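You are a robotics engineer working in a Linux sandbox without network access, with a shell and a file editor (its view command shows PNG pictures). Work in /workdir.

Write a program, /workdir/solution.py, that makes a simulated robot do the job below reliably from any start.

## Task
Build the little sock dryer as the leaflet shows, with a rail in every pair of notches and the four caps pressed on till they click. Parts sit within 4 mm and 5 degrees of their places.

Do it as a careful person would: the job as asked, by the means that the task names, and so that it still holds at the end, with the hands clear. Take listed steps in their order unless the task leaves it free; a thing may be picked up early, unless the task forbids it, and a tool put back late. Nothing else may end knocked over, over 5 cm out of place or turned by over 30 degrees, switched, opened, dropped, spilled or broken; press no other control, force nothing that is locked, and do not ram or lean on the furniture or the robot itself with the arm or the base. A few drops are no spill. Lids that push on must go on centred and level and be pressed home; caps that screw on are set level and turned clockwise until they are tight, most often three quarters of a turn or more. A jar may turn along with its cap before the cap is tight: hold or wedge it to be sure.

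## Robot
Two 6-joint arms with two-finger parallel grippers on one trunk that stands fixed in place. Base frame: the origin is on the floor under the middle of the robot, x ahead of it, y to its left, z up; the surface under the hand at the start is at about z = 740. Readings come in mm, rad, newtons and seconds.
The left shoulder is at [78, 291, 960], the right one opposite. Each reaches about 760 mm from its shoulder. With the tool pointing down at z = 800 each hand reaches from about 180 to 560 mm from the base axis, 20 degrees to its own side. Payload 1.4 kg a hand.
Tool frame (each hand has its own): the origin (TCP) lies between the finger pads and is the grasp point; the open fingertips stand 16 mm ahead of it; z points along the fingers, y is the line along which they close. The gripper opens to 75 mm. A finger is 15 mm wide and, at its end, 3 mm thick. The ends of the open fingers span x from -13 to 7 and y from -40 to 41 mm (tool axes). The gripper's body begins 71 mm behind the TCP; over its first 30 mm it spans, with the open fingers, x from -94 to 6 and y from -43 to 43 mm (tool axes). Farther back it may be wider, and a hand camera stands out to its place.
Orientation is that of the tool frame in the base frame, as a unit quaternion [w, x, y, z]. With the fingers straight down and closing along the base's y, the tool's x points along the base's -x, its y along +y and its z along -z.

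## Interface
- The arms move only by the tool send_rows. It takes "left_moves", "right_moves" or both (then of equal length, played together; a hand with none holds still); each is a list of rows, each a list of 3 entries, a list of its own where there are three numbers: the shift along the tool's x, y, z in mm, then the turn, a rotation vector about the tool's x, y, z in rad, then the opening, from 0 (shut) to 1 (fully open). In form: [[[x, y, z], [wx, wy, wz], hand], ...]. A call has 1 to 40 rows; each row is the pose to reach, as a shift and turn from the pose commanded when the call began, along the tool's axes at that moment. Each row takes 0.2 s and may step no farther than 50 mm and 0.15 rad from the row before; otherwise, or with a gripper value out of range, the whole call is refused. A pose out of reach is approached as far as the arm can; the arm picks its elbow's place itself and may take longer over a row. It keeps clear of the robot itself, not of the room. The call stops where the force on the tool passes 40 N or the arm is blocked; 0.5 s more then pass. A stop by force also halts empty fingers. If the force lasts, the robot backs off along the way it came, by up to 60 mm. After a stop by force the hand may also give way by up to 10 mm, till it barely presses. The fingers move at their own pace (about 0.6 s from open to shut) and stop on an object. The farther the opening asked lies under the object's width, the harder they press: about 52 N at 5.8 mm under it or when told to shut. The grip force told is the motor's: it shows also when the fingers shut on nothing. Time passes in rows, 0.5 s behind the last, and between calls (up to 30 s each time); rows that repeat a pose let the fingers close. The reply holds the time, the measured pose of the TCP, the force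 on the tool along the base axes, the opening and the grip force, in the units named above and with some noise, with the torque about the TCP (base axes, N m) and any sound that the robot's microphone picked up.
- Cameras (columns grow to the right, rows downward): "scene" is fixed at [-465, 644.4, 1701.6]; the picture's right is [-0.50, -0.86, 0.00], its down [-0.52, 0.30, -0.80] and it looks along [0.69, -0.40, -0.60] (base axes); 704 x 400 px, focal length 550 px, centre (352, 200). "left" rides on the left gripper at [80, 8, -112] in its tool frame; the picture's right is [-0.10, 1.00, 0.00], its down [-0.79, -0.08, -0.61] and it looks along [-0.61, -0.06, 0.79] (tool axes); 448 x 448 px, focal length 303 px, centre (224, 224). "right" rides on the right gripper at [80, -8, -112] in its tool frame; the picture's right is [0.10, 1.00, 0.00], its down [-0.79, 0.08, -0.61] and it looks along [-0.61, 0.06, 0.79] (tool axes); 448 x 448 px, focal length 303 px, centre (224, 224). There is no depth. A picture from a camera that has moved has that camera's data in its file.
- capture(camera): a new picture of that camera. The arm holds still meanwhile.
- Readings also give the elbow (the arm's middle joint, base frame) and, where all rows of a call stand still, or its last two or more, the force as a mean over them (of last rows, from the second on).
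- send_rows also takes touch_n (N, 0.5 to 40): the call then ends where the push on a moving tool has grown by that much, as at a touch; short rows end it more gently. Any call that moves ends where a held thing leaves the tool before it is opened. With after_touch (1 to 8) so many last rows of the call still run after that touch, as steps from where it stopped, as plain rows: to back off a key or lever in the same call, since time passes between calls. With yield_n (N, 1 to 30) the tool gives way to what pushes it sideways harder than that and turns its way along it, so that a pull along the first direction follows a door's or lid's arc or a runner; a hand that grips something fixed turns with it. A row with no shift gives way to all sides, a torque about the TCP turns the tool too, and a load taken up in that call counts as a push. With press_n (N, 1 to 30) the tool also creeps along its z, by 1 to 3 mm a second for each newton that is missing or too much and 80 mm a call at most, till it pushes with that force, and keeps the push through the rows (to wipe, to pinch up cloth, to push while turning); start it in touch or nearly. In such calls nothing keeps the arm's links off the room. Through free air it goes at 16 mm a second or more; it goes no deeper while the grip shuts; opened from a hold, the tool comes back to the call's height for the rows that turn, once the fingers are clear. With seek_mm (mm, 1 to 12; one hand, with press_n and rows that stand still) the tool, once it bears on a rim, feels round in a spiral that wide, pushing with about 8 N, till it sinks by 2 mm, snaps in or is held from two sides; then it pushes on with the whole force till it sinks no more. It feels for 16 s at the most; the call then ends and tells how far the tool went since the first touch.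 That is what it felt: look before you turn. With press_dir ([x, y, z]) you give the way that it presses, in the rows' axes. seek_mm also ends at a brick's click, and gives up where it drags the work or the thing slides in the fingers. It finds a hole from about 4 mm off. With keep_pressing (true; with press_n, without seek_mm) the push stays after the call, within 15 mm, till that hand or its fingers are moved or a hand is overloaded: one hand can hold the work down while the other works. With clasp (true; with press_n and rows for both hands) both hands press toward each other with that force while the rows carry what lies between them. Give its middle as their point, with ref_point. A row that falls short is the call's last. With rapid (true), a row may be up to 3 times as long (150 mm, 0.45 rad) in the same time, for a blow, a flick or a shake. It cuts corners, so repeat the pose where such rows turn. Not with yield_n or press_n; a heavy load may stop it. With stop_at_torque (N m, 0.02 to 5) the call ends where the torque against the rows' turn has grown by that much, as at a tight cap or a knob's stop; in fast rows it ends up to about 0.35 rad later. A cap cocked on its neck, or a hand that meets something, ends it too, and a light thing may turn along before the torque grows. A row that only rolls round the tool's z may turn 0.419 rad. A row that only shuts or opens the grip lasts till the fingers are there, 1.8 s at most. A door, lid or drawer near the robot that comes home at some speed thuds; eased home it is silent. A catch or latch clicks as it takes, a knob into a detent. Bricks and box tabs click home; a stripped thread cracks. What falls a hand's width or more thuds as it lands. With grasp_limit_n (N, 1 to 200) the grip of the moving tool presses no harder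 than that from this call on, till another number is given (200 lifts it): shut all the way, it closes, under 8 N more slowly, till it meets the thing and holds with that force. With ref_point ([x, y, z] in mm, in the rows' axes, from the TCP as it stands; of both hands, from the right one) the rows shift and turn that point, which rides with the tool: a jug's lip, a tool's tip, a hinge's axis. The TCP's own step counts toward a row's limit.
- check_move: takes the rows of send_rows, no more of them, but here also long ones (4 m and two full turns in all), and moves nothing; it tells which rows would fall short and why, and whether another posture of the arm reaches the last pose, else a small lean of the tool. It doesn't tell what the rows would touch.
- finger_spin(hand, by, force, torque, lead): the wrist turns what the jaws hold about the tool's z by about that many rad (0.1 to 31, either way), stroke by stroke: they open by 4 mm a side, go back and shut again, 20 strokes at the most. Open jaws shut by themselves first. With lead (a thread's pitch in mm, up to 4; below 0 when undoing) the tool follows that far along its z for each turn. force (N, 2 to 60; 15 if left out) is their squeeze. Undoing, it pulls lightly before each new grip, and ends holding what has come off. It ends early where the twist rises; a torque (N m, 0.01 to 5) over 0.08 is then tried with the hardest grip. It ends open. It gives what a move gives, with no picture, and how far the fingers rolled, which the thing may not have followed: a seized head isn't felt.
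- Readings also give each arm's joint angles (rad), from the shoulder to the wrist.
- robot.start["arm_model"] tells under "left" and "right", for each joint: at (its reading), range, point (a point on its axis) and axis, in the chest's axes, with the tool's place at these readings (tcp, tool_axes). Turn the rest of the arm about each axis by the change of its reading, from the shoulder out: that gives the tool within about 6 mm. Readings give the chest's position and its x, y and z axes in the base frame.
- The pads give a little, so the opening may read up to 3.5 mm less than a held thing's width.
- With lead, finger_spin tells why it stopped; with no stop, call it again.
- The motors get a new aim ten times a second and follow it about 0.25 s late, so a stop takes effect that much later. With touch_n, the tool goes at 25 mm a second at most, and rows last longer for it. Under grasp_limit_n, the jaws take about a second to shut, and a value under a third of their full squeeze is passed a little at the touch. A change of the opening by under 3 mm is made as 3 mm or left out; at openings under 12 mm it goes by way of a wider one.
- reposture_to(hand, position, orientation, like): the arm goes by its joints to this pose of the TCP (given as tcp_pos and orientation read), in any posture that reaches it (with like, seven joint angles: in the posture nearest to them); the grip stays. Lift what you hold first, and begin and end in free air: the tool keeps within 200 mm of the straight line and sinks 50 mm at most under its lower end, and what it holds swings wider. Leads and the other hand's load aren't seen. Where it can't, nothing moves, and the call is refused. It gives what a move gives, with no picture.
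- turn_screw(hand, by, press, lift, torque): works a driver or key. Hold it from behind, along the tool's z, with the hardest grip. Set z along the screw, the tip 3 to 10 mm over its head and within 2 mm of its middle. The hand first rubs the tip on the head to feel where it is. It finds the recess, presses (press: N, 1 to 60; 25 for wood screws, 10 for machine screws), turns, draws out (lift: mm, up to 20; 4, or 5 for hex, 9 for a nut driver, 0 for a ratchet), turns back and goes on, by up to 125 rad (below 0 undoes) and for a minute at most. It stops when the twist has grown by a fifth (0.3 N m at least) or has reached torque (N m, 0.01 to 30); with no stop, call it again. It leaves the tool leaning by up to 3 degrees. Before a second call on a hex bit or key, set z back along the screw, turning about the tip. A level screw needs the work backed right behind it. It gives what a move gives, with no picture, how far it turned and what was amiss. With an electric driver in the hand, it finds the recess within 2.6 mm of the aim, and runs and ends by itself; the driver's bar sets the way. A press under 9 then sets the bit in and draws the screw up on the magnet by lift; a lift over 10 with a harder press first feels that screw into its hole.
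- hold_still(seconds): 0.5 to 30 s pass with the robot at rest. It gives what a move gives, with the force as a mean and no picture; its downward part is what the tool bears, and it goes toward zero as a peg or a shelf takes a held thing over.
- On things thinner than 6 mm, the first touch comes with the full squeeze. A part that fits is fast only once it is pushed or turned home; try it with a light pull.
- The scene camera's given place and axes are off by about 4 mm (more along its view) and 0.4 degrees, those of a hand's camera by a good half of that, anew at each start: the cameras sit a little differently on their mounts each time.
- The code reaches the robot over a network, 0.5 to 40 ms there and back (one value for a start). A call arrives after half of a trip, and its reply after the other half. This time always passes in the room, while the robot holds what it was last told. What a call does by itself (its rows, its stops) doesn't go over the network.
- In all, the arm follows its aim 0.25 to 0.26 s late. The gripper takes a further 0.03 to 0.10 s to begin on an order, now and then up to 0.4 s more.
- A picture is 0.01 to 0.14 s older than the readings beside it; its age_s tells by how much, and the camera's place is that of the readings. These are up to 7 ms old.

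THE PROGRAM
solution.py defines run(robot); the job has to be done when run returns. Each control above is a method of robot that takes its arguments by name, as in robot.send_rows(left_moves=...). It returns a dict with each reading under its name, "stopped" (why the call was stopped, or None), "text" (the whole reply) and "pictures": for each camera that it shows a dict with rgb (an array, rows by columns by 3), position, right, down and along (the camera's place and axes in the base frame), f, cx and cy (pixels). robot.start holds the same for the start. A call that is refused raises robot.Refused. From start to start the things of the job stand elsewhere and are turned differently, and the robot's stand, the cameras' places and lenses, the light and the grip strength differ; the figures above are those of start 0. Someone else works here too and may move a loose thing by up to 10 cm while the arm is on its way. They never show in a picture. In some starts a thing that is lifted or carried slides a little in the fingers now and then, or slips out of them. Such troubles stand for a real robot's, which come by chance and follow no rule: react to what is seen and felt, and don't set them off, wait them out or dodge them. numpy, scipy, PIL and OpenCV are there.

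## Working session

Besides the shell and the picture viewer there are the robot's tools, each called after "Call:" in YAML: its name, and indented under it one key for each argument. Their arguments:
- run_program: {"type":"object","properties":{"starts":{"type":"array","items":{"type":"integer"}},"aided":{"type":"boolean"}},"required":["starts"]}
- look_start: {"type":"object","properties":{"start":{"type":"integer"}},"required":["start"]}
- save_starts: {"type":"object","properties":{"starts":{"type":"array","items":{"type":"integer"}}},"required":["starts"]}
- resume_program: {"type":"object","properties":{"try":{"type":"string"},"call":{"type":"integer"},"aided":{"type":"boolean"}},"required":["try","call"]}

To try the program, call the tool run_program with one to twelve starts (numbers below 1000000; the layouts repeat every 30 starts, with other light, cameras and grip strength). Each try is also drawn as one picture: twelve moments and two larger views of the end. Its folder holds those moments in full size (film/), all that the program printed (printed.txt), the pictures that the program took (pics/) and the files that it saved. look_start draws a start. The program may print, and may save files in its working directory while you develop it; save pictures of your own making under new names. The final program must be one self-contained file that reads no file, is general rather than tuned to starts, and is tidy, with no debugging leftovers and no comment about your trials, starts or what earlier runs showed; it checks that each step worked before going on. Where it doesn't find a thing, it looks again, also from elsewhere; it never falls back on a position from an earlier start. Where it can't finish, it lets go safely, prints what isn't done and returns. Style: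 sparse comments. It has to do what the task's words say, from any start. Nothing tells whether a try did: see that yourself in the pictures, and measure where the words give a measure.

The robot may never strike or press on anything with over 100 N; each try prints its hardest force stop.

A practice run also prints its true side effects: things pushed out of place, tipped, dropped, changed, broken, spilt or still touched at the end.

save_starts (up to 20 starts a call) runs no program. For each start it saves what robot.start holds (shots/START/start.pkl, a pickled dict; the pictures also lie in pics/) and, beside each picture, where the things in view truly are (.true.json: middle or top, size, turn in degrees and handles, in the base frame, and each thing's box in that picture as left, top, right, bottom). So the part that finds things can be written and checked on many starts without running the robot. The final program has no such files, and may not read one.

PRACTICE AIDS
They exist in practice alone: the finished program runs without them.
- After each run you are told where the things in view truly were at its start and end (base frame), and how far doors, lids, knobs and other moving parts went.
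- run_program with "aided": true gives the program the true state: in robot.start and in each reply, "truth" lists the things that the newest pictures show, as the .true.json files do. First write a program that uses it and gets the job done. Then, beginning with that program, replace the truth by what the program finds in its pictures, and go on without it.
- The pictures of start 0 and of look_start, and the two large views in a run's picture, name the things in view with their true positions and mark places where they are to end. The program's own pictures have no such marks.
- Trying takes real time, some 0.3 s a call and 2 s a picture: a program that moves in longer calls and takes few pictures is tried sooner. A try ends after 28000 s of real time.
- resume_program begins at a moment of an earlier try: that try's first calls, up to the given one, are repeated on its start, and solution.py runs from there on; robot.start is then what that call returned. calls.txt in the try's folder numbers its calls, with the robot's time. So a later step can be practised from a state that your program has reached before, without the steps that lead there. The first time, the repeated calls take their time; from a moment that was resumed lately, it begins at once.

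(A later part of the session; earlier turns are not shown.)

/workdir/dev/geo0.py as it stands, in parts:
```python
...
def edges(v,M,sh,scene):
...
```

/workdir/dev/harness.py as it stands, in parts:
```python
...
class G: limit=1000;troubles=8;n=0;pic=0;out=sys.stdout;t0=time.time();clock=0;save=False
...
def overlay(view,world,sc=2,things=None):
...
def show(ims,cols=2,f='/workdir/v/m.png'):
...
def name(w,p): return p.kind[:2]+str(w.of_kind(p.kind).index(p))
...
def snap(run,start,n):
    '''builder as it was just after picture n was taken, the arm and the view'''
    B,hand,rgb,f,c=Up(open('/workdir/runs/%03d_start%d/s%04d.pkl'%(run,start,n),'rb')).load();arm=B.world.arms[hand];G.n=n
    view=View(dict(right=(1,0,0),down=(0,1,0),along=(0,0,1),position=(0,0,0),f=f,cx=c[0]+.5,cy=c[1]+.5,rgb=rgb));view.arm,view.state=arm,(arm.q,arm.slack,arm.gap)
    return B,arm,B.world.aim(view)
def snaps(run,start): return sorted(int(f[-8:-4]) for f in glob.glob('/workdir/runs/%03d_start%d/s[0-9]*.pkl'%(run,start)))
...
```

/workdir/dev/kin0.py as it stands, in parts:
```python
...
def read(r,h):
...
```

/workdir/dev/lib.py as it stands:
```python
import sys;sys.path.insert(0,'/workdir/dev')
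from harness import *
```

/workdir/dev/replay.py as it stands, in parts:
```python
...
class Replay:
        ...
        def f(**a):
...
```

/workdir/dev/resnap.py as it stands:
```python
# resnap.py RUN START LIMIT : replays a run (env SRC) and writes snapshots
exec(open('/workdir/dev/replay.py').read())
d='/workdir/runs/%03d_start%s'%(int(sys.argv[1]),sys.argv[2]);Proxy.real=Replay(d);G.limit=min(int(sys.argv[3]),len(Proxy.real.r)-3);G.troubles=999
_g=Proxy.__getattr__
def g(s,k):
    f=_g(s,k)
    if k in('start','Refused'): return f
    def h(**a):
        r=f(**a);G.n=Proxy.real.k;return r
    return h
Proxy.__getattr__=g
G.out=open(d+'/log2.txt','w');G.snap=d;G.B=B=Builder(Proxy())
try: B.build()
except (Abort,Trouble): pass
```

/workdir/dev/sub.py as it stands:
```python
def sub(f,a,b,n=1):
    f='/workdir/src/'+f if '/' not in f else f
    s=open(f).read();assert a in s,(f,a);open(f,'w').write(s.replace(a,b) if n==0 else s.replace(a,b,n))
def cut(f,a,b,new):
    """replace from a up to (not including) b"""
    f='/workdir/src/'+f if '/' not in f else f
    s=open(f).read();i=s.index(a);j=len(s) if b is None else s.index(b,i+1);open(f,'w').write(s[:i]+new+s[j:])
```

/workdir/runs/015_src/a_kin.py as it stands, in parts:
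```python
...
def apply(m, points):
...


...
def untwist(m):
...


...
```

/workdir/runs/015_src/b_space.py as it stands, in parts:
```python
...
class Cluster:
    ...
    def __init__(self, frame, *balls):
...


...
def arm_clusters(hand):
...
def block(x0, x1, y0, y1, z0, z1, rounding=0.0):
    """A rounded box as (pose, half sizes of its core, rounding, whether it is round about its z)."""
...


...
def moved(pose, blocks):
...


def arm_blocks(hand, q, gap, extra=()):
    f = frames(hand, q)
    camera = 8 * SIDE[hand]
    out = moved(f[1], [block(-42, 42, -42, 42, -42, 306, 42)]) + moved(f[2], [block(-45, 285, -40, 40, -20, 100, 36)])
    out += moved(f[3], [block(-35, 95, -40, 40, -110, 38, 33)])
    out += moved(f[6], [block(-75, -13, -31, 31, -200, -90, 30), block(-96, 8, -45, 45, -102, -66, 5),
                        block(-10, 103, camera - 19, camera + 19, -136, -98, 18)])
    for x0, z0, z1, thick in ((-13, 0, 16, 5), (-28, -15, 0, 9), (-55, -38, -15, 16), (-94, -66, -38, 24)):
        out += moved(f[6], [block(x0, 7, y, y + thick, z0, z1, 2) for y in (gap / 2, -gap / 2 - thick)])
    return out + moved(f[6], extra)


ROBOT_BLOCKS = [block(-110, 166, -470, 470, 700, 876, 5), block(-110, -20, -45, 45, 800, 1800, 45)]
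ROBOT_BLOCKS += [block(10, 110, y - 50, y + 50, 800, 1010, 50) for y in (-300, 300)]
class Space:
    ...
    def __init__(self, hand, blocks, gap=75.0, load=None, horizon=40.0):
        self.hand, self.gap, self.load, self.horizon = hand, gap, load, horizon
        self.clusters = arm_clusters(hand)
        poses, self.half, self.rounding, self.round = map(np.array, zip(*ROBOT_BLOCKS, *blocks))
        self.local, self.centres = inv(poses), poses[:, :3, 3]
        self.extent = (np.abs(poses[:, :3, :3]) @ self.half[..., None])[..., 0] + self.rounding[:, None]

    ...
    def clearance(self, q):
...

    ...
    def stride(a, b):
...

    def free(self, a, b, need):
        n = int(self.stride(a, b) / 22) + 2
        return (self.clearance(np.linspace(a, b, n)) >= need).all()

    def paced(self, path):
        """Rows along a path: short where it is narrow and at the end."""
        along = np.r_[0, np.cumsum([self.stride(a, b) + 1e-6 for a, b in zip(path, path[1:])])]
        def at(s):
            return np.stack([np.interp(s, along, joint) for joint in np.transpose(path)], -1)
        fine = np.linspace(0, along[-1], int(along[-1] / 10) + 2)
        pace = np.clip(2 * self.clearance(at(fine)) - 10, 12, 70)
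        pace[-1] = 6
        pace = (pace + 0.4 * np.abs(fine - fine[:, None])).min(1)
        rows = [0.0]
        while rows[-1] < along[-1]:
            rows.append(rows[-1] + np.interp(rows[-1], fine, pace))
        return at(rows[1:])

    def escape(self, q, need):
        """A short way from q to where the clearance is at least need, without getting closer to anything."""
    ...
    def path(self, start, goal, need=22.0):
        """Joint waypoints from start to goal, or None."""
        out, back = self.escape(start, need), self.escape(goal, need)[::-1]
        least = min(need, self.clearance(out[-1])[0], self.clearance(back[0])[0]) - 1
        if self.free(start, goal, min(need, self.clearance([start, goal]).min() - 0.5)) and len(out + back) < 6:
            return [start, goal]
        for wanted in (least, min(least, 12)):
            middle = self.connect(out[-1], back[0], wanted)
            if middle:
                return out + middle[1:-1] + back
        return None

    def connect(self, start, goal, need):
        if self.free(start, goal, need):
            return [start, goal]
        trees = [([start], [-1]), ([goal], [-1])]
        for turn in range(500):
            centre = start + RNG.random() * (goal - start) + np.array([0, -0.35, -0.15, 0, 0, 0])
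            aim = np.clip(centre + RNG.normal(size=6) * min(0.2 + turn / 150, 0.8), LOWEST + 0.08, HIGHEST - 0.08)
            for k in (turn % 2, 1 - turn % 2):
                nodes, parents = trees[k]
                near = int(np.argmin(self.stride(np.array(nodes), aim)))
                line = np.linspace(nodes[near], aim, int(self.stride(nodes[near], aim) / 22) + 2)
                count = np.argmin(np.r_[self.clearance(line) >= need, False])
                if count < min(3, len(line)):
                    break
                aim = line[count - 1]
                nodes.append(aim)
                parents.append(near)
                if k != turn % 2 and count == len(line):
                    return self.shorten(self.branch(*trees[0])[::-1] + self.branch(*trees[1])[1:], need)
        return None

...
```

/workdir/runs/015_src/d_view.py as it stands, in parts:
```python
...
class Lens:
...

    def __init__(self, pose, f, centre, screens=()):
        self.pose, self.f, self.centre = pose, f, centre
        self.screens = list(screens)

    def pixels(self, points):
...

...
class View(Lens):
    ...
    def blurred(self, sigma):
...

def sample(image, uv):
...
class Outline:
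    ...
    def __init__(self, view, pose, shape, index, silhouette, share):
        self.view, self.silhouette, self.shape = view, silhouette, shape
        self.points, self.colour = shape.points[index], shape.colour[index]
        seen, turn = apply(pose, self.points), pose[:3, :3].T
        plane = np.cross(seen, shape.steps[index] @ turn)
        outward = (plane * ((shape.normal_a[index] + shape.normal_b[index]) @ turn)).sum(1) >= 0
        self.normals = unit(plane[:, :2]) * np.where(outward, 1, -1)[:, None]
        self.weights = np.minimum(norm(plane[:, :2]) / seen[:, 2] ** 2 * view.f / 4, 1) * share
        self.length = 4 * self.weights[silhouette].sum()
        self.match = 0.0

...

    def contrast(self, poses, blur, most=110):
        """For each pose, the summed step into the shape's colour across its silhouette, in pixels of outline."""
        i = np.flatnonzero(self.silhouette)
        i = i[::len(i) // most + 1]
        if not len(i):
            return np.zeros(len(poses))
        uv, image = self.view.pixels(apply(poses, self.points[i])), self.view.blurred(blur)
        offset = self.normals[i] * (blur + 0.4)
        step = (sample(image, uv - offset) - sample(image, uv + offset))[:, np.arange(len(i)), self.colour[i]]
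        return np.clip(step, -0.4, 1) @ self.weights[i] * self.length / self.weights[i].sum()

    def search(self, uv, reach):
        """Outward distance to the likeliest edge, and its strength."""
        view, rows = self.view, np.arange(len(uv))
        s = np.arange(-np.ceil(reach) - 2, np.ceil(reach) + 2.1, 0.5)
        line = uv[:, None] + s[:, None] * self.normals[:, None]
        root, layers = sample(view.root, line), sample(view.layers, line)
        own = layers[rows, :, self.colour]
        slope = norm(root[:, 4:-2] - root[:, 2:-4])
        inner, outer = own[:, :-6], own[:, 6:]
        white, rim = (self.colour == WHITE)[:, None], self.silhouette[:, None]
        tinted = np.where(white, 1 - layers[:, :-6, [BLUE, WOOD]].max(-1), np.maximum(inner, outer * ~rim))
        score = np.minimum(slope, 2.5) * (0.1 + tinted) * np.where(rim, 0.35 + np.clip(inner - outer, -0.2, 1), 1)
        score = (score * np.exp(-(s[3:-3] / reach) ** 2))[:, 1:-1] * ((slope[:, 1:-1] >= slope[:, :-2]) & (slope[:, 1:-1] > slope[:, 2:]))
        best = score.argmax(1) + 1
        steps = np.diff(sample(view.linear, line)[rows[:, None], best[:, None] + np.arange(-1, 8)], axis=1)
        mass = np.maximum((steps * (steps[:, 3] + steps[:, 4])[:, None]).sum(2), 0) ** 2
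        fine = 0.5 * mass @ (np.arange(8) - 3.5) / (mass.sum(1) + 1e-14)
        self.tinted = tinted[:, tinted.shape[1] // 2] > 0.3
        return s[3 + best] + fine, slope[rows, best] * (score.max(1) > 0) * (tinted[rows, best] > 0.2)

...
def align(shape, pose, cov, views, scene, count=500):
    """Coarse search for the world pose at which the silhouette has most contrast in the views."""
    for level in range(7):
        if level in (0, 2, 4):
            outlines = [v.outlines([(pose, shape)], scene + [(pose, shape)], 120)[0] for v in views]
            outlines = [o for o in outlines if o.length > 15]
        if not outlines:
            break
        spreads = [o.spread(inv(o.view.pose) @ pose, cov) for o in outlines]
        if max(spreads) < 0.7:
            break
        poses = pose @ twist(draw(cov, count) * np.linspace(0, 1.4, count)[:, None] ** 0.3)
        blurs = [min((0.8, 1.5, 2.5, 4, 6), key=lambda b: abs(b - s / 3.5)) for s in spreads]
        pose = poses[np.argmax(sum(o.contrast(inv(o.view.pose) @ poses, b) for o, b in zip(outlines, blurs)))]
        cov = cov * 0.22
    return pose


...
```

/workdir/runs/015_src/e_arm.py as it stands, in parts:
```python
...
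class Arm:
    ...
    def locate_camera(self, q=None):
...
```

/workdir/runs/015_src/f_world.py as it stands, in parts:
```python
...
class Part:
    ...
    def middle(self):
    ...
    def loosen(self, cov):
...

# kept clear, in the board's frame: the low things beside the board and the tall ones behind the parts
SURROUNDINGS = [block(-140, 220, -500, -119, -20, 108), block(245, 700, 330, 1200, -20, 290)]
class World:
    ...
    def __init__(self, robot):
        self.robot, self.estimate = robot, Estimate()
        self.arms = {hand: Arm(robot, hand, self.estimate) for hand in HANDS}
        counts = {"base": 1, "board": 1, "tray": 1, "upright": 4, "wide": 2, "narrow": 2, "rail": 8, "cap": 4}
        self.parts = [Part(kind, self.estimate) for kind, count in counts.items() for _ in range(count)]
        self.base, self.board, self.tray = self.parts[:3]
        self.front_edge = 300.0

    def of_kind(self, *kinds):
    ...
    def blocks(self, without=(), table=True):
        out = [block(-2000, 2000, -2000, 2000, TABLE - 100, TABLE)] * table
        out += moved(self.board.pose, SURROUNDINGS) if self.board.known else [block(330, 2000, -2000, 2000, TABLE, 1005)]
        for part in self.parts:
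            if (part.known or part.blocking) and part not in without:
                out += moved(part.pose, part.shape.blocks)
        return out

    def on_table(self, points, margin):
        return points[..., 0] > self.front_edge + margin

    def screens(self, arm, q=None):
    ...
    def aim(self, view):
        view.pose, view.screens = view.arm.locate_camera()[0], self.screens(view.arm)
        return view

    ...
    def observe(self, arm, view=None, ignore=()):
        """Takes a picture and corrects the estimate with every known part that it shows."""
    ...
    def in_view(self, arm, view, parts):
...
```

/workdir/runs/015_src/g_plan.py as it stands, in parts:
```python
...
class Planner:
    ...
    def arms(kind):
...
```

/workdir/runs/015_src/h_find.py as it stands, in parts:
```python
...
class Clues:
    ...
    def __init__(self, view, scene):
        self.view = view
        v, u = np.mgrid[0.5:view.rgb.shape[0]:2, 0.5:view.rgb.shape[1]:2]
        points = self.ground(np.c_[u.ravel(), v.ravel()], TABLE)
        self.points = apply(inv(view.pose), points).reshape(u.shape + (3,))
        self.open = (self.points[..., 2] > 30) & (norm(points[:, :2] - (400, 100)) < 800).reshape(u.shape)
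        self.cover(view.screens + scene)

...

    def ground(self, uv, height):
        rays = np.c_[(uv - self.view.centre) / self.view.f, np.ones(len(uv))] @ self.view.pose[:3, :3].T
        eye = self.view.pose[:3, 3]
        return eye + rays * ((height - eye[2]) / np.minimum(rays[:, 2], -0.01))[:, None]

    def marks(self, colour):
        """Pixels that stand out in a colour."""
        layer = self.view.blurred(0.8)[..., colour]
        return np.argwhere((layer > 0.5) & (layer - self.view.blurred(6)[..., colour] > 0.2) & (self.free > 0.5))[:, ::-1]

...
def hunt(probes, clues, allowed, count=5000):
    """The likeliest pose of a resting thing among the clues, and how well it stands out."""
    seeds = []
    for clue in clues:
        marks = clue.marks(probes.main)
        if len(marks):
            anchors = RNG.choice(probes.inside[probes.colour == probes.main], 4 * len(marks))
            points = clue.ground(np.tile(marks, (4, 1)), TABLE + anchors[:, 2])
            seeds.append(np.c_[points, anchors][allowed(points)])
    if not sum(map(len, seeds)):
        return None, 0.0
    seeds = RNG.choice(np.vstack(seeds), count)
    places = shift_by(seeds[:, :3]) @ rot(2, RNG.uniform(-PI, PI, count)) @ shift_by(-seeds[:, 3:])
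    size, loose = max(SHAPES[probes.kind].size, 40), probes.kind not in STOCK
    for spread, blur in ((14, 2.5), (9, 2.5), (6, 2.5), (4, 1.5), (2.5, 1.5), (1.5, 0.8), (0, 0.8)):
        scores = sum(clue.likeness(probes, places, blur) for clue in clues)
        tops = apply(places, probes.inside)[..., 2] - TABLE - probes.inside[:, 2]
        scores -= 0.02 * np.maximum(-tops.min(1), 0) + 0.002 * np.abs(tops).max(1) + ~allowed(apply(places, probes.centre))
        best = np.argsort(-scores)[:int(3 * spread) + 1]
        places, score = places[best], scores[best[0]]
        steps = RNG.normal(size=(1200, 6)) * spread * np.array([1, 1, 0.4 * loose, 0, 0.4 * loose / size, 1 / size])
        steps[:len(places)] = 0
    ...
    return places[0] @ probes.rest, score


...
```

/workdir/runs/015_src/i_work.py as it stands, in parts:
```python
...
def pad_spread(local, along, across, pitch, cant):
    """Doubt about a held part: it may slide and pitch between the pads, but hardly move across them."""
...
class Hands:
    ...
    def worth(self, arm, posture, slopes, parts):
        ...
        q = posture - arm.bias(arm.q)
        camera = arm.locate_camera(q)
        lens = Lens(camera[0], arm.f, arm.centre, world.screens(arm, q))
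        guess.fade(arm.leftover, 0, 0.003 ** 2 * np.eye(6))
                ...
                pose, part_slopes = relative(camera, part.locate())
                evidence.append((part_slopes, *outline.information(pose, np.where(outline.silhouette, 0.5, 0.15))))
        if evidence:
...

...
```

```bash
cd /workdir
python3 - <<'E'
exec(open('/workdir/dev/sub.py').read())
# --- paths: the clearance needed grows with the distance from the ends
cut('b_space.py','    def free(self, a, b, need):','    def paced(','''    def clear(self, line, need):
        """Which postures keep the clearance needed, which shrinks toward the two ends of the path."""
        ramps = [least + 0.12 * self.stride(end, line) for end, least in self.ends]
        return self.clearance(line) >= np.minimum(np.min(ramps, 0), need)

    def free(self, a, b, need):
        return self.clear(np.linspace(a, b, int(self.stride(a, b) / 22) + 2), need).all()

''')
cut('b_space.py','        out, back = self.escape(start, need)','    def connect(','''        self.ends = [(q, self.clearance(q)[0] - 1) for q in (start, goal)]
        if self.free(start, goal, need):
            return [start, goal]
        out, back = self.escape(start, need), self.escape(goal, need)[::-1]
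        self.ends = [(q, self.clearance(q)[0] - 1) for q in (out[-1], back[0])]
        for wanted in (need, 14):
            if middle := self.connect(out[-1], back[0], wanted):
                return out + middle[1:-1] + back
        return None

''')
sub('b_space.py','count = np.argmin(np.r_[self.clearance(line) >= need, False])','count = np.argmin(np.r_[self.clear(line, need), False])')
sub('b_space.py','        self.clusters = arm_clusters(hand)\n','        self.clusters, self.ends = arm_clusters(hand), []\n')
sub('b_space.py','def arm_blocks(hand, q, gap, extra=()):','def padded(blocks, margin):\n    return [(pose, half, rounding + margin, turned) for pose, half, rounding, turned in blocks]\n\n\ndef arm_blocks(hand, q, gap):')
sub('b_space.py','    return out + moved(f[6], extra)','    return out')
sub('b_space.py','block(-110, 166, -470, 470, 700, 876, 5)','block(-110, 175, -470, 470, 700, 884, 5)')
# --- vision
sub('d_view.py','''    def __init__(self, pose, f, centre, screens=()):
        self.pose, self.f, self.centre = pose, f, centre
        self.screens = list(screens)
''','''    def __init__(self, pose, f, centre, screens=(), bare_table=None):
        self.pose, self.f, self.centre = pose, f, centre
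        self.screens, self.bare_table = list(screens), bare_table

    def ground(self, uv, height):
        rays = np.c_[(uv - self.centre) / self.f, np.ones(len(uv))] @ self.pose[:3, :3].T
        eye = self.pose[:3, 3]
        return eye + rays * ((height - eye[2]) / np.minimum(rays[:, 2], -0.01))[:, None]

    def against_table(self, uv):
        if self.bare_table is None:
            return np.ones(len(uv), bool)
        points = self.ground(uv, TABLE)[:, :2]
        return ((points > self.bare_table[0]) & (points < self.bare_table[1])).all(1)
''')
sub('d_view.py','''        self.length = 4 * self.weights[silhouette].sum()
''','''        # white edges before the walls may look darker or lighter than these, or not show at all
        self.pale = (self.colour == WHITE) & ~view.against_table(view.pixels(seen))
        self.weights *= np.where(self.pale, 0.3, 1)
        self.length = 4 * self.weights[silhouette].sum()
''')
cut('d_view.py','    def contrast(self, poses','    def search(','''    def contrast(self, poses, cov, blur, most=110):
        """For each pose, the summed step into the shape's colour across its silhouette; rare directions count more."""
        i = np.flatnonzero(self.silhouette)
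        slopes, weights = self.slopes(poses[0])[i], self.weights[i]
        telling = ((slopes @ cov @ np.linalg.inv(np.eye(6) + (slopes.T * weights) @ slopes @ cov)) * slopes).sum(1)
        weights = np.cumsum(weights * np.clip(telling / (np.median(telling) + 1e-12), 1, 6))
        i = i[np.searchsorted(weights, (np.arange(most) + 0.5) / most * weights[-1])]
        uv, image = self.view.pixels(apply(poses, self.points[i])), self.view.blurred(blur)
        offset = self.normals[i] * (blur + 0.4)
        step = (sample(image, uv - offset) - sample(image, uv + offset))[:, np.arange(most), self.colour[i]]
        return np.clip(np.where(self.pale[i], np.abs(step), step), -0.4, 1).mean(1) * self.length

''')
sub('d_view.py','''        score = np.minimum(slope, 2.5) * (0.1 + tinted) * np.where(rim, 0.35 + np.clip(inner - outer, -0.2, 1), 1)''','''        score = np.minimum(slope, 2.5) * (0.1 + tinted) * np.where(rim & ~self.pale[:, None], 0.35 + np.clip(inner - outer, -0.2, 1), 1)''')
sub('d_view.py','''    """Coarse search for the world pose at which the silhouette has most contrast in the views."""
''','''    """Coarse search for the world pose at which the silhouette has most contrast in the views."""
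    guess, prior = pose, np.linalg.inv(cov + 1e-10 * np.eye(6))
''')
sub('d_view.py','''        pose = poses[np.argmax(sum(o.contrast(inv(o.view.pose) @ poses, b) for o, b in zip(outlines, blurs)))]
''','''        scores = sum(o.contrast(inv(o.view.pose) @ poses, cov, b) for o, b in zip(outlines, blurs))
        moves = untwist(inv(guess) @ poses)
        pose = poses[np.argmax(scores - 0.008 * max(scores.max(), 0) * np.minimum(((moves @ prior) * moves).sum(1), 25))]
''')
cut('h_find.py','    def ground(self, uv, height):','    def marks(','')
sub('h_find.py','self.ground(np.c_[u.ravel()','view.ground(np.c_[u.ravel()')
sub('h_find.py','clue.ground(','clue.view.ground(')
sub('f_world.py','        self.front_edge = 300.0\n','        self.front_edge, self.site = 300.0, None\n')
sub('f_world.py','''        out += moved(self.board.pose, SURROUNDINGS) if self.board.known else [block(330, 2000, -2000, 2000, TABLE, 1005)]''','''        out += [block(330, 2000, -2000, 2000, TABLE, 1005)] if self.site is None else moved(self.site, SURROUNDINGS)''')
sub('f_world.py','''    def on_table(self''','''    def bare_table(self):
        return None if self.site is None else ((self.front_edge, self.site[1, 3] - 130), self.site[:2, 3] + (300, 1000))

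    def on_table(self''')
sub('f_world.py','''        view.pose, view.screens = view.arm.locate_camera()[0], self.screens(view.arm)''','''        view.pose, view.screens, view.bare_table = view.arm.locate_camera()[0], self.screens(view.arm), self.bare_table()''')
sub('f_world.py',"# kept clear, in the board's frame:","# kept clear, from where the board first stood:")
sub('i_work.py','world.screens(arm, q))','world.screens(arm, q), world.bare_table())')
sub('i_work.py','np.where(outline.silhouette, 0.5, 0.15))))','np.where(outline.silhouette & ~outline.pale, 0.5, 0.15))))')
E
cat /tmp/rs?.txt;  ls runs/015_start*/s0*.pkl | cut -d/ -f2 | uniq -c; top -bn1 | head -12
```

```text
     87 015_start10
    161 015_start12
     14 015_start4
     79 015_start7
     49 015_start9
top - 18:10:31 up  6:57,  0 users,  load average: 2.11, 1.88, 1.06
Tasks: 86 total, 3 running, 83 sleep, 0 d-sleep, 0 stopped, 0 zombie
%Cpu(s): 93.8 us,  4.2 sy,  0.0 ni,  0.0 id,  0.0 wa,  0.0 hi,  0.0 si,  2.1 st 
MiB Mem :   3984.7 total,   1268.8 free,   1607.0 used,   1341.4 buff/cache     
MiB Swap:      0.0 total,      0.0 free,      0.0 used.   2377.7 avail Mem 

  PID USER      PR  NI    VIRT    RES    SHR S  %CPU  %MEM     TIME+ COMMAND
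 6175 agent     20   0  966884 667596  50436 R  92.9  16.4   5:09.72 python3.13
 6368 agent     20   0 1033252 733644  50120 R  92.9  18.0   1:16.66 python3.13
 5587 root      20   0       0      0      0 I   4.6   0.0   0:05.62 kdamond.0
    1 root      10 -10   62796  11796   9216 S   0.0   0.3   1:15.02 process_a+
    2 root      20   0       0      0      0 S   0.0   0.0   0:00.02 kthreadd
```

```bash
cd /workdir && python3 - <<'E'
exec(open('/workdir/dev/sub.py').read())
sub('dev/harness.py',"    view=View(dict(right","    if not hasattr(B.world,'site'): B.world.site=B.world.board.pose if B.world.board.known else None\n    view=View(dict(right")
E
cat > dev/v1.py <<'E'
# v1.py TAG RUN START from to : re-observes snapshots; prints matches of white parts and the held part's misfit
exec(open('/workdir/dev/lib.py').read())
G.out=open(os.devnull,'w');run,s,a,b=map(int,sys.argv[2:6]);out={}
for n in snaps(run,s):
    if not a<=n<=b: continue
    B,arm,view=snap(run,s,n);W=B.world;m=B.move
    if m is None: continue
    p=m.part;held=p.parent in W.arms.values()
    W.observe(arm,view);first=(p.match,p.seen)
    if held and p.missed:
        p.loosen(pad_spread(p.local,5,.3,6,.5));W.observe(arm,view,[x for x in W.parts if x is not p])
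    out[n]=(name(W,p),('own' if p.parent is arm else 'other') if held else 'free',first,(p.match,p.seen),m.seat.misfit(p) if m.seat.holders else None,[(x.kind,x.match,x.seen) for x in W.parts if x.match is not None])
pickle.dump(out,open('/tmp/v1_%s_%d.pkl'%(sys.argv[1],s),'wb'))
E
cat > dev/v1c.py <<'E'
import pickle,sys,numpy as np
np.set_printoptions(precision=1,suppress=True)
A,B=sys.argv[1:3];stat={A:{},B:{}}
for s in sys.argv[3:]:
    a,b=(pickle.load(open(f'/tmp/v1_{t}_{s}.pkl','rb')) for t in (A,B))
    f=lambda x:'%.2f/%d'%(x[0] or 0,x[1])
    for n in a:
        x,y=a[n],b[n]
        for t,z in((A,x),(B,y)):
            for k,m,l in z[5]:
                if l>45: stat[t].setdefault(k,[]).append(m)
        if x[4] is not None and (np.abs(x[4]-y[4])[:3].max()>2.5 or min(x[2][0] or 1,y[2][0] or 1)<.5): print(s,n,x[0],x[1],f(x[2]),f(x[3]),x[4][:3],'|',f(y[2]),f(y[3]),y[4][:3])
for k in stat[A]: print(k,*['n %d <.4 %.3f <.6 %.3f mean %.3f |'%(len(v),(v<.4).mean(),(v<.6).mean(),v.mean()) for v in (np.array(stat[t].get(k,[0])) for t in (A,B))])
E
for s in 7 9 10 12; do SRC=/workdir/runs/015_src python3 dev/v1.py old 15 $s 0 270; python3 dev/v1.py new 15 $s 0 270; done; python3 dev/v1c.py old new 7 9 10 12 | sed 's/  */ /g'
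```

```text
7 84 up0 free 0.69/378 0.69/378 [ -0.8 -0.9 -13.4] | 0.92/269 0.92/269 [-1.4 -1.7 -0.9]
7 114 up0 free 0.43/445 0.43/445 [-0. -0. 0.] | 0.76/172 0.76/172 [0.7 0.6 0.9]
7 115 up0 free 0.50/375 0.50/375 [-3.2 12. 0.1] | 0.49/328 0.49/328 [-3.2 12. 0.1]
7 118 up0 free 0.32/300 0.32/300 [-3.3 12.1 0. ] | 0.24/204 0.24/204 [-3.3 12.1 0. ]
7 124 up0 free 0.42/520 0.42/520 [-1.5 12.4 -1.1] | 0.40/164 0.40/164 [-1.5 12.4 -1.1]
7 132 up0 own 0.78/230 0.78/230 [-1.9 -1.8 49.7] | 0.85/82 0.85/82 [-1.4 -2.8 45.1]
7 134 up0 other 0.28/362 0.31/372 [-0. -1.8 45.2] | 0.92/188 0.92/188 [-1.4 -1.8 44.8]
7 136 up0 other 0.27/337 0.23/357 [-0.1 -1.8 45.2] | 0.38/183 0.39/183 [-0.1 -1.8 45.2]
7 138 up0 other 0.63/317 0.63/317 [12.5 -1.6 48.4] | 0.21/200 0.82/214 [-3.6 -4.7 42. ]
7 150 up0 other 0.48/375 0.48/375 [-1. -3.3 46.6] | 0.54/201 0.54/201 [ 1.9 -3.7 47. ]
7 161 up0 other 0.47/387 0.47/387 [-2.2 0.9 42.2] | 0.48/213 0.48/213 [-2.2 0.9 42.2]
7 163 up0 other 0.15/384 0.29/425 [-2.4 0.1 42.2] | 0.10/218 0.05/202 [-2.5 0.1 42.2]
7 165 up0 other 0.86/266 0.86/266 [-13.9 0.2 42.1] | 0.25/328 0.92/255 [-14. 0.3 42.1]
7 175 up0 free 0.52/373 0.52/373 [-0.1 10.7 -0.4] | 0.87/184 0.87/184 [ 0.2 1.3 -0.6]
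7 176 up0 free 0.43/339 0.43/339 [-0.1 13.3 -0.5] | 0.41/339 0.41/339 [-0.1 13.3 -0.5]
7 179 up0 free 0.36/237 0.36/237 [-0.1 13.2 -0.4] | 0.25/112 0.25/112 [-0.1 13.2 -0.4]
7 181 up0 free 0.44/274 0.44/274 [-0.1 12.8 -0.4] | 0.85/201 0.85/201 [ 0.2 12.7 -0.6]
7 183 up0 free 0.13/229 0.13/229 [-0.1 12.8 -0.3] | 0.26/160 0.26/160 [-0.1 12.8 -0.3]
7 185 up0 free 0.24/346 0.24/346 [-0.1 12.8 -0.3] | 0.86/172 0.86/172 [ 0.9 12.8 -0.5]
7 235 up1 own 0.93/328 0.93/328 [-2.8 -1.2 49.6] | 0.89/280 0.89/280 [-1.8 -4. 49.6]
7 267 up2 own 0.66/356 0.66/356 [ -8.9 -23.5 39.4] | 0.84/319 0.84/319 [-4.4 -6.4 38.8]
7 269 up2 other 0.09/252 0.44/210 [-5.7 -8.3 38.4] | 0.68/103 0.68/103 [-4.6 -2.7 38.3]
9 71 up0 other 0.13/340 0.28/457 [ 6.5 6.8 41.2] | 0.95/206 0.95/206 [ 6.1 6.6 40.6]
9 73 up0 other 0.14/383 0.13/363 [ 6.5 6.8 41.2] | 0.12/384 0.14/380 [ 6.5 6.8 41.2]
9 75 up0 other 0.51/363 0.51/363 [21. 20.4 42.2] | 0.23/262 0.24/262 [ 6.5 6.8 41.2]
9 77 up0 other 0.72/373 0.72/373 [ 4.9 9.2 57. ] | 0.18/328 0.22/323 [ 6.4 6.8 41.2]
9 97 up0 free 0.48/457 0.48/457 [-0. 0. 0.] | 0.12/180 0.12/180 [-0. 0. 0.]
9 98 up0 free 0.93/381 0.93/381 [ 0.4 -0.9 0.3] | 0.87/353 0.87/353 [ 0.8 -1.8 5.1]
9 113 up1 own 0.70/339 0.70/339 [ 6. 6. 46.7] | 0.70/116 0.70/116 [ 2.3 -2.5 49.8]
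9 133 up1 own 0.62/329 0.62/329 [ 2.3 6.5 40.2] | 0.68/124 0.68/124 [ 0.5 3.1 40.4]
9 135 up1 other 0.01/286 0.70/271 [ 8.4 26. 40. ] | 0.01/286 0.80/301 [ 8.1 27.4 31.7]
9 158 up1 free 0.33/304 0.33/304 [0. 0. 0.] | 0.44/92 0.44/92 [0. 0. 0.]
9 159 up1 free 0.47/365 0.47/365 [0. 0. 0.] | 0.34/159 0.34/159 [0. 0. 0.]
9 162 up1 free 0.07/345 0.07/345 [0. 0. 0.] | 0.14/187 0.14/187 [0. 0. 0.]
9 164 up1 free 0.13/303 0.13/303 [0. 0. 0.] | 0.06/305 0.06/305 [0. 0. 0.]
9 184 up2 other 0.82/285 0.82/285 [-2.7 1.1 54.7] | 0.90/299 0.90/299 [-3.3 1.7 52.2]
9 208 up2 other 0.03/373 0.21/373 [-1.1 -9.2 47.1] | 0.71/239 0.71/239 [-1.4 -8.7 46.9]
9 244 up2 own 0.82/322 0.82/322 [ 0.2 -10.5 46.4] | 0.89/114 0.89/114 [ -0.6 -16. 46.7]
9 246 up2 other 0.39/397 0.43/398 [ -0. -16.5 46.7] | 0.81/162 0.81/162 [ -0.8 -16.9 47.7]
9 248 up2 other 0.63/237 0.63/237 [ -4.7 -31.1 50.4] | 0.41/171 0.41/171 [ 0.2 -16.8 46.7]
9 250 up2 other 0.30/350 0.19/397 [ -4.7 -31.4 48.1] | 0.29/192 0.30/224 [ -4.7 -31.4 48.1]
10 98 up0 free 0.27/499 0.27/499 [ 0. -0. 0.] | 0.90/189 0.90/189 [ 1.1 0.8 -0. ]
10 99 up0 free 0.84/376 0.84/376 [ 1.3 0. -8.7] | 0.88/183 0.88/183 [ 0.4 0.2 -0.2]
10 116 up0 free 0.22/541 0.22/541 [ 3.7 -3.9 -5.5] | 0.26/170 0.26/170 [ 3.7 -3.9 -5.5]
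10 153 up0 free 0.15/356 0.15/356 [ 0. 0. -0.] | 0.89/124 0.89/124 [-0.8 -1. -4.3]
10 154 up0 free 0.17/444 0.17/444 [ 0. -0. -0.] | 0.87/116 0.87/116 [-0.2 -0.1 0.5]
10 179 up1 free 0.15/390 0.15/390 [-0. -0. 0.] | 0.83/180 0.83/180 [ 0.7 0.4 -0.1]
10 180 up1 free 0.77/307 0.77/307 [ 0.9 -0.3 -6. ] | 0.80/204 0.80/204 [ 0.5 -0.1 0.1]
10 207 up2 free 0.01/361 0.01/361 [ 1.7 3.7 -7.6] | 0.02/348 0.02/348 [ 1.7 3.7 -7.6]
10 210 up2 free 0.01/257 0.01/257 [ 1.6 3.7 -7.7] | 0.06/180 0.06/180 [ 1.6 3.7 -7.7]
10 212 up2 free 0.43/302 0.43/302 [ 1.6 3.7 -7.7] | 0.64/299 0.64/299 [ -0.2 0.3 -14.7]
10 225 up2 own 0.56/260 0.56/260 [-0.3 1.3 44.3] | 0.83/205 0.83/205 [-0. 0.4 47. ]
10 239 up2 free 0.36/149 0.36/149 [ 0. -0. 0.] | 0.29/136 0.29/136 [ 0. -0. 0.]
10 243 up2 free 0.46/344 0.46/344 [ 0. -0. 0.] | 0.50/346 0.50/346 [ 1.4 5.2 -11.4]
10 246 up2 free 0.69/250 0.69/250 [ -3.5 3.5 -11. ] | 0.54/244 0.54/244 [ -3.7 2.2 -13.5]
10 248 up2 free 0.15/274 0.15/274 [-3.1 3.8 -8.4] | 0.25/147 0.25/147 [-3.1 3.8 -8.4]
12 77 up0 free 0.29/546 0.29/546 [ 427.4 -331.1 3.2] | 0.98/171 0.98/171 [ 427.4 -331.1 3.3]
12 85 up0 own 0.89/249 0.89/249 [-2.3 -3.8 40.7] | 0.95/95 0.95/95 [-2.8 -5.2 43.4]
12 97 up0 free 0.32/436 0.32/436 [ 0. -0. 0.] | 0.92/198 0.92/198 [0. 0.4 0. ]
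12 106 up1 free 0.29/446 0.29/446 [ 209. -272.3 2.8] | 0.69/244 0.69/244 [ 208.9 -272.4 2.9]
12 138 up2 free 0.38/384 0.38/384 [-0. -0. 0.] | 0.93/254 0.93/254 [ 0.2 -0.6 0.4]
12 139 up2 free 0.89/398 0.89/398 [-0.4 0.1 -2.3] | 0.85/312 0.85/312 [-1. 0.1 -5.6]
12 168 up3 free 0.52/445 0.52/445 [-6. -2.3 -0.2] | 0.87/305 0.87/305 [-0.2 -0.6 -0.3]
12 169 up3 free 0.24/369 0.24/369 [0. 0. 0.] | 0.87/230 0.87/230 [ 1. -0.5 -0. ]
12 172 up3 free 0.90/323 0.90/323 [ 1. -2.5 -11.4] | 0.96/320 0.96/320 [ 0.6 -1.5 0.8]
12 187 up3 other 0.42/365 0.42/365 [ 3. 0.7 46.9] | 0.30/181 0.40/206 [ 3. 0.7 46.9]
12 189 up3 other 0.37/365 0.32/316 [ 2.9 0.7 46.9] | 0.38/233 0.34/202 [ 2.9 0.7 46.9]
12 211 up1 own 0.56/226 0.56/226 [-0.5 -8.5 46.6] | 0.67/112 0.67/112 [-1.3 -5.5 45.8]
12 223 up1 free 0.29/439 0.29/439 [-0. 0. 0.] | 0.89/223 0.89/223 [ 0.1 -2.4 -2.7]
12 224 up1 free 0.86/432 0.86/432 [-1.6 0.6 -8.6] | 0.93/328 0.93/328 [-1.2 0.5 -4.9]
12 239 up1 own 0.48/248 0.48/248 [-1. -5.4 52. ] | 0.70/305 0.70/305 [-2.4 -6.2 54. ]
12 241 up1 other 0.28/363 0.88/307 [ 10.3 -11.4 60.3] | 0.11/206 0.78/155 [ 14.1 -12.7 60.9]
12 243 up1 other 0.59/323 0.59/323 [ 11.8 -12. 60.6] | 0.91/86 0.91/86 [-2.3 -6.4 65.6]
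12 260 up1 free 0.12/270 0.12/270 [-0. 0. 0.] | 0.08/183 0.08/183 [-0. -0. 0.]
12 261 up1 free 0.28/442 0.28/442 [-0. -0. 0.] | 0.27/191 0.27/191 [-0. 0. 0.]
12 264 up1 free 0.09/303 0.09/303 [-0. -0. 0.] | 0.11/288 0.11/288 [-0. 0. 0.]
base n 117 <.4 0.000 <.6 0.009 mean 0.910 | n 117 <.4 0.000 <.6 0.009 mean 0.911 |
board n 96 <.4 0.062 <.6 0.156 mean 0.776 | n 96 <.4 0.052 <.6 0.146 mean 0.785 |
upright n 272 <.4 0.140 <.6 0.250 mean 0.710 | n 254 <.4 0.098 <.6 0.157 mean 0.767 |
wide n 142 <.4 0.021 <.6 0.077 mean 0.864 | n 142 <.4 0.014 <.6 0.063 mean 0.872 |
narrow n 76 <.4 0.105 <.6 0.263 mean 0.754 | n 76 <.4 0.105 <.6 0.237 mean 0.761 |
tray n 71 <.4 0.042 <.6 0.268 mean 0.734 | n 71 <.4 0.042 <.6 0.268 mean 0.733 |
rail n 297 <.4 0.051 <.6 0.104 mean 0.795 | n 291 <.4 0.048 <.6 0.107 mean 0.797 |
cap n 18 <.4 0.056 <.6 0.111 mean 0.852 | n 18 <.4 0.056 <.6 0.111 mean 0.850 |
```

```bash
cd /workdir && cat > dev/v2.py <<'E'
# v2.py RUN cols scale start:n ... : overlays after re-observing snapshots
exec(open('/workdir/dev/lib.py').read())
G.out=open(os.devnull,'w');ims=[]
for a in sys.argv[4:]:
    s,n=map(int,a.split(':'));B,arm,view=snap(int(sys.argv[1]),s,n);W=B.world;p=B.move.part
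    W.observe(arm,view)
    if p.parent in W.arms.values() and p.missed:
        p.loosen(pad_spread(p.local,5,.3,6,.5));W.observe(arm,view,[x for x in W.parts if x is not p])
    im=cv2.resize(overlay(view,W),None,fx=float(sys.argv[3]),fy=float(sys.argv[3]),interpolation=cv2.INTER_AREA);cv2.putText(im,'%s %.2f/%d'%(a,p.match or 0,p.seen),(3,16),0,.55,(255,0,255),2);ims.append(im)
show(ims,int(sys.argv[2]))
E
python3 dev/v2.py 15 3 0.6 9:73 9:75 9:77 7:136 7:163 12:187
```

```text
(no output)
```

View /workdir/v/m.png

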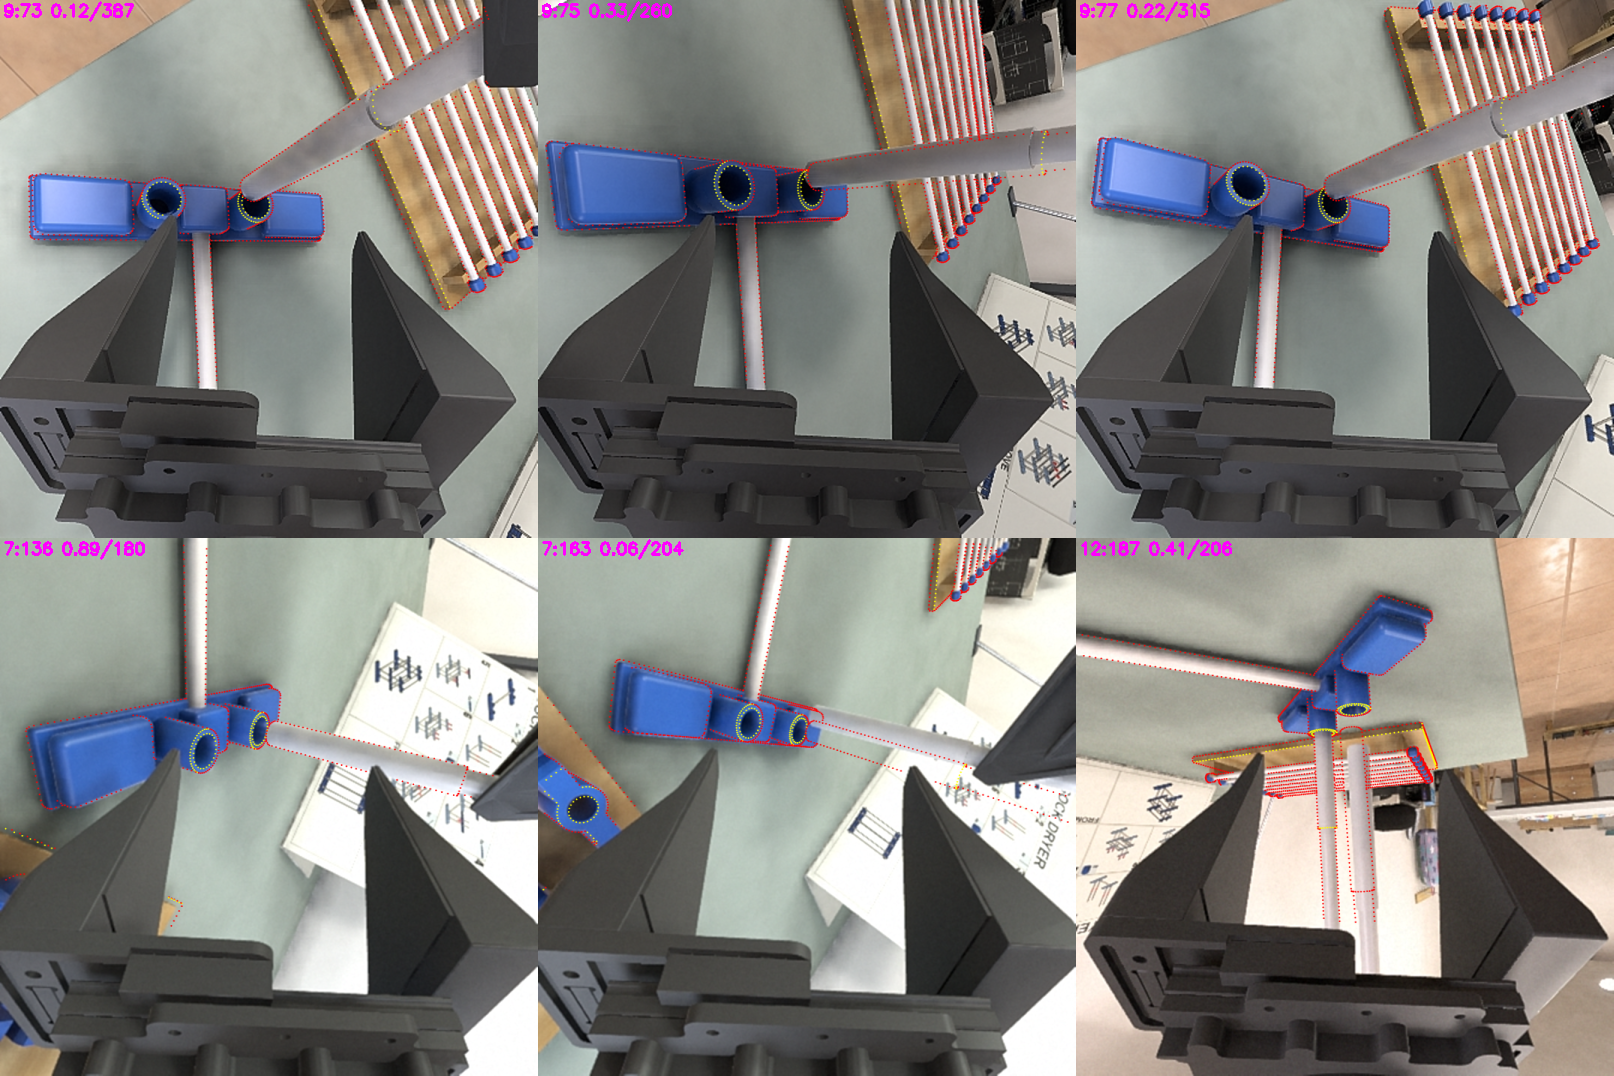

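```bash
cd /workdir && cat > /tmp/a.py <<'E'
exec(open('/workdir/dev/lib.py').read())
G.out=open(os.devnull,'w')
for s in (9,7,10,12,4,3):
    D=[]
    for n in snaps(15,s)[20:140:3]:
        B,arm,view=snap(15,s,n);W=B.world;W.observe(arm,view)
        logs=np.log(cv2.GaussianBlur(view.rgb.astype(np.float32),(0,0),.8)+8);logs-=np.median(logs[-108:-48,100:-100],(0,1))
        ps=[p for p in W.of_kind('upright','rail') if p.known and (p.match or 0)>.7]
        for p,o in W.in_view(arm,view,ps).items():
            i=o.silhouette&~o.pale&(o.colour==WHITE);uv=view.pixels(apply(inv(view.pose)@p.pose,o.points[i]))
            if not i.any(): continue
            a,b=(sample(logs,(uv+k*o.normals[i])[None])[0] for k in(-2,2.5))
            ok=np.abs(b[:,2]-(b[:,0]+b[:,1])/2)<.12
            D.append(np.c_[np.minimum(a[:,0],a[:,2])-np.minimum(b[:,0],b[:,2]),a[:,1]-(a[:,0]+a[:,2])/2,b[:,1]-(b[:,0]+b[:,2])/2,np.full(len(a),p.kind=='rail')][ok])
    if not D: continue
    D=np.vstack(D);D=D[D[:,3]==0];print(s,len(D),*[np.round(100*np.percentile(D[:,k],[3,15,50,85,97])) for k in range(3)],np.round(100*np.percentile(D[:,2]-D[:,1],[3,15,50,85,97])))
E
python3 /tmp/a.py; cat /tmp/rs?.txt
```

```text
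9 489 [-39. -14.  24.  51.  73.] [-1.  1.  2.  4.  5.] [0. 3. 5. 7. 8.] [-1.  1.  3.  5.  5.]
7 606 [-14.  -4.  14.  31.  55.] [-3. -1.  1.  3.  4.] [1. 3. 4. 7. 8.] [-0.  1.  4.  5.  6.]
10 721 [-15.  -3.  13.  38. 111.] [-2. -0.  2.  3.  4.] [-1.  2.  5.  7.  8.] [-2.  0.  3.  5.  6.]
12 4978 [-14.   5.  21.  34.  52.] [-2. -0.  1.  2.  3.] [0. 3. 5. 6. 7.] [-0.  2.  4.  6.  6.]
4 2049 [-34.  -4.  17.  36.  69.] [-2. -1.  0.  1.  2.] [-1.  1.  5.  6.  7.] [-1.  1.  4.  6.  6.]
3 1382 [-17.  -2.  17.  29.  47.] [-2. -0.  1.  3.  4.] [-0.  3.  5.  7.  8.] [-1.  2.  4.  6.  7.]
```

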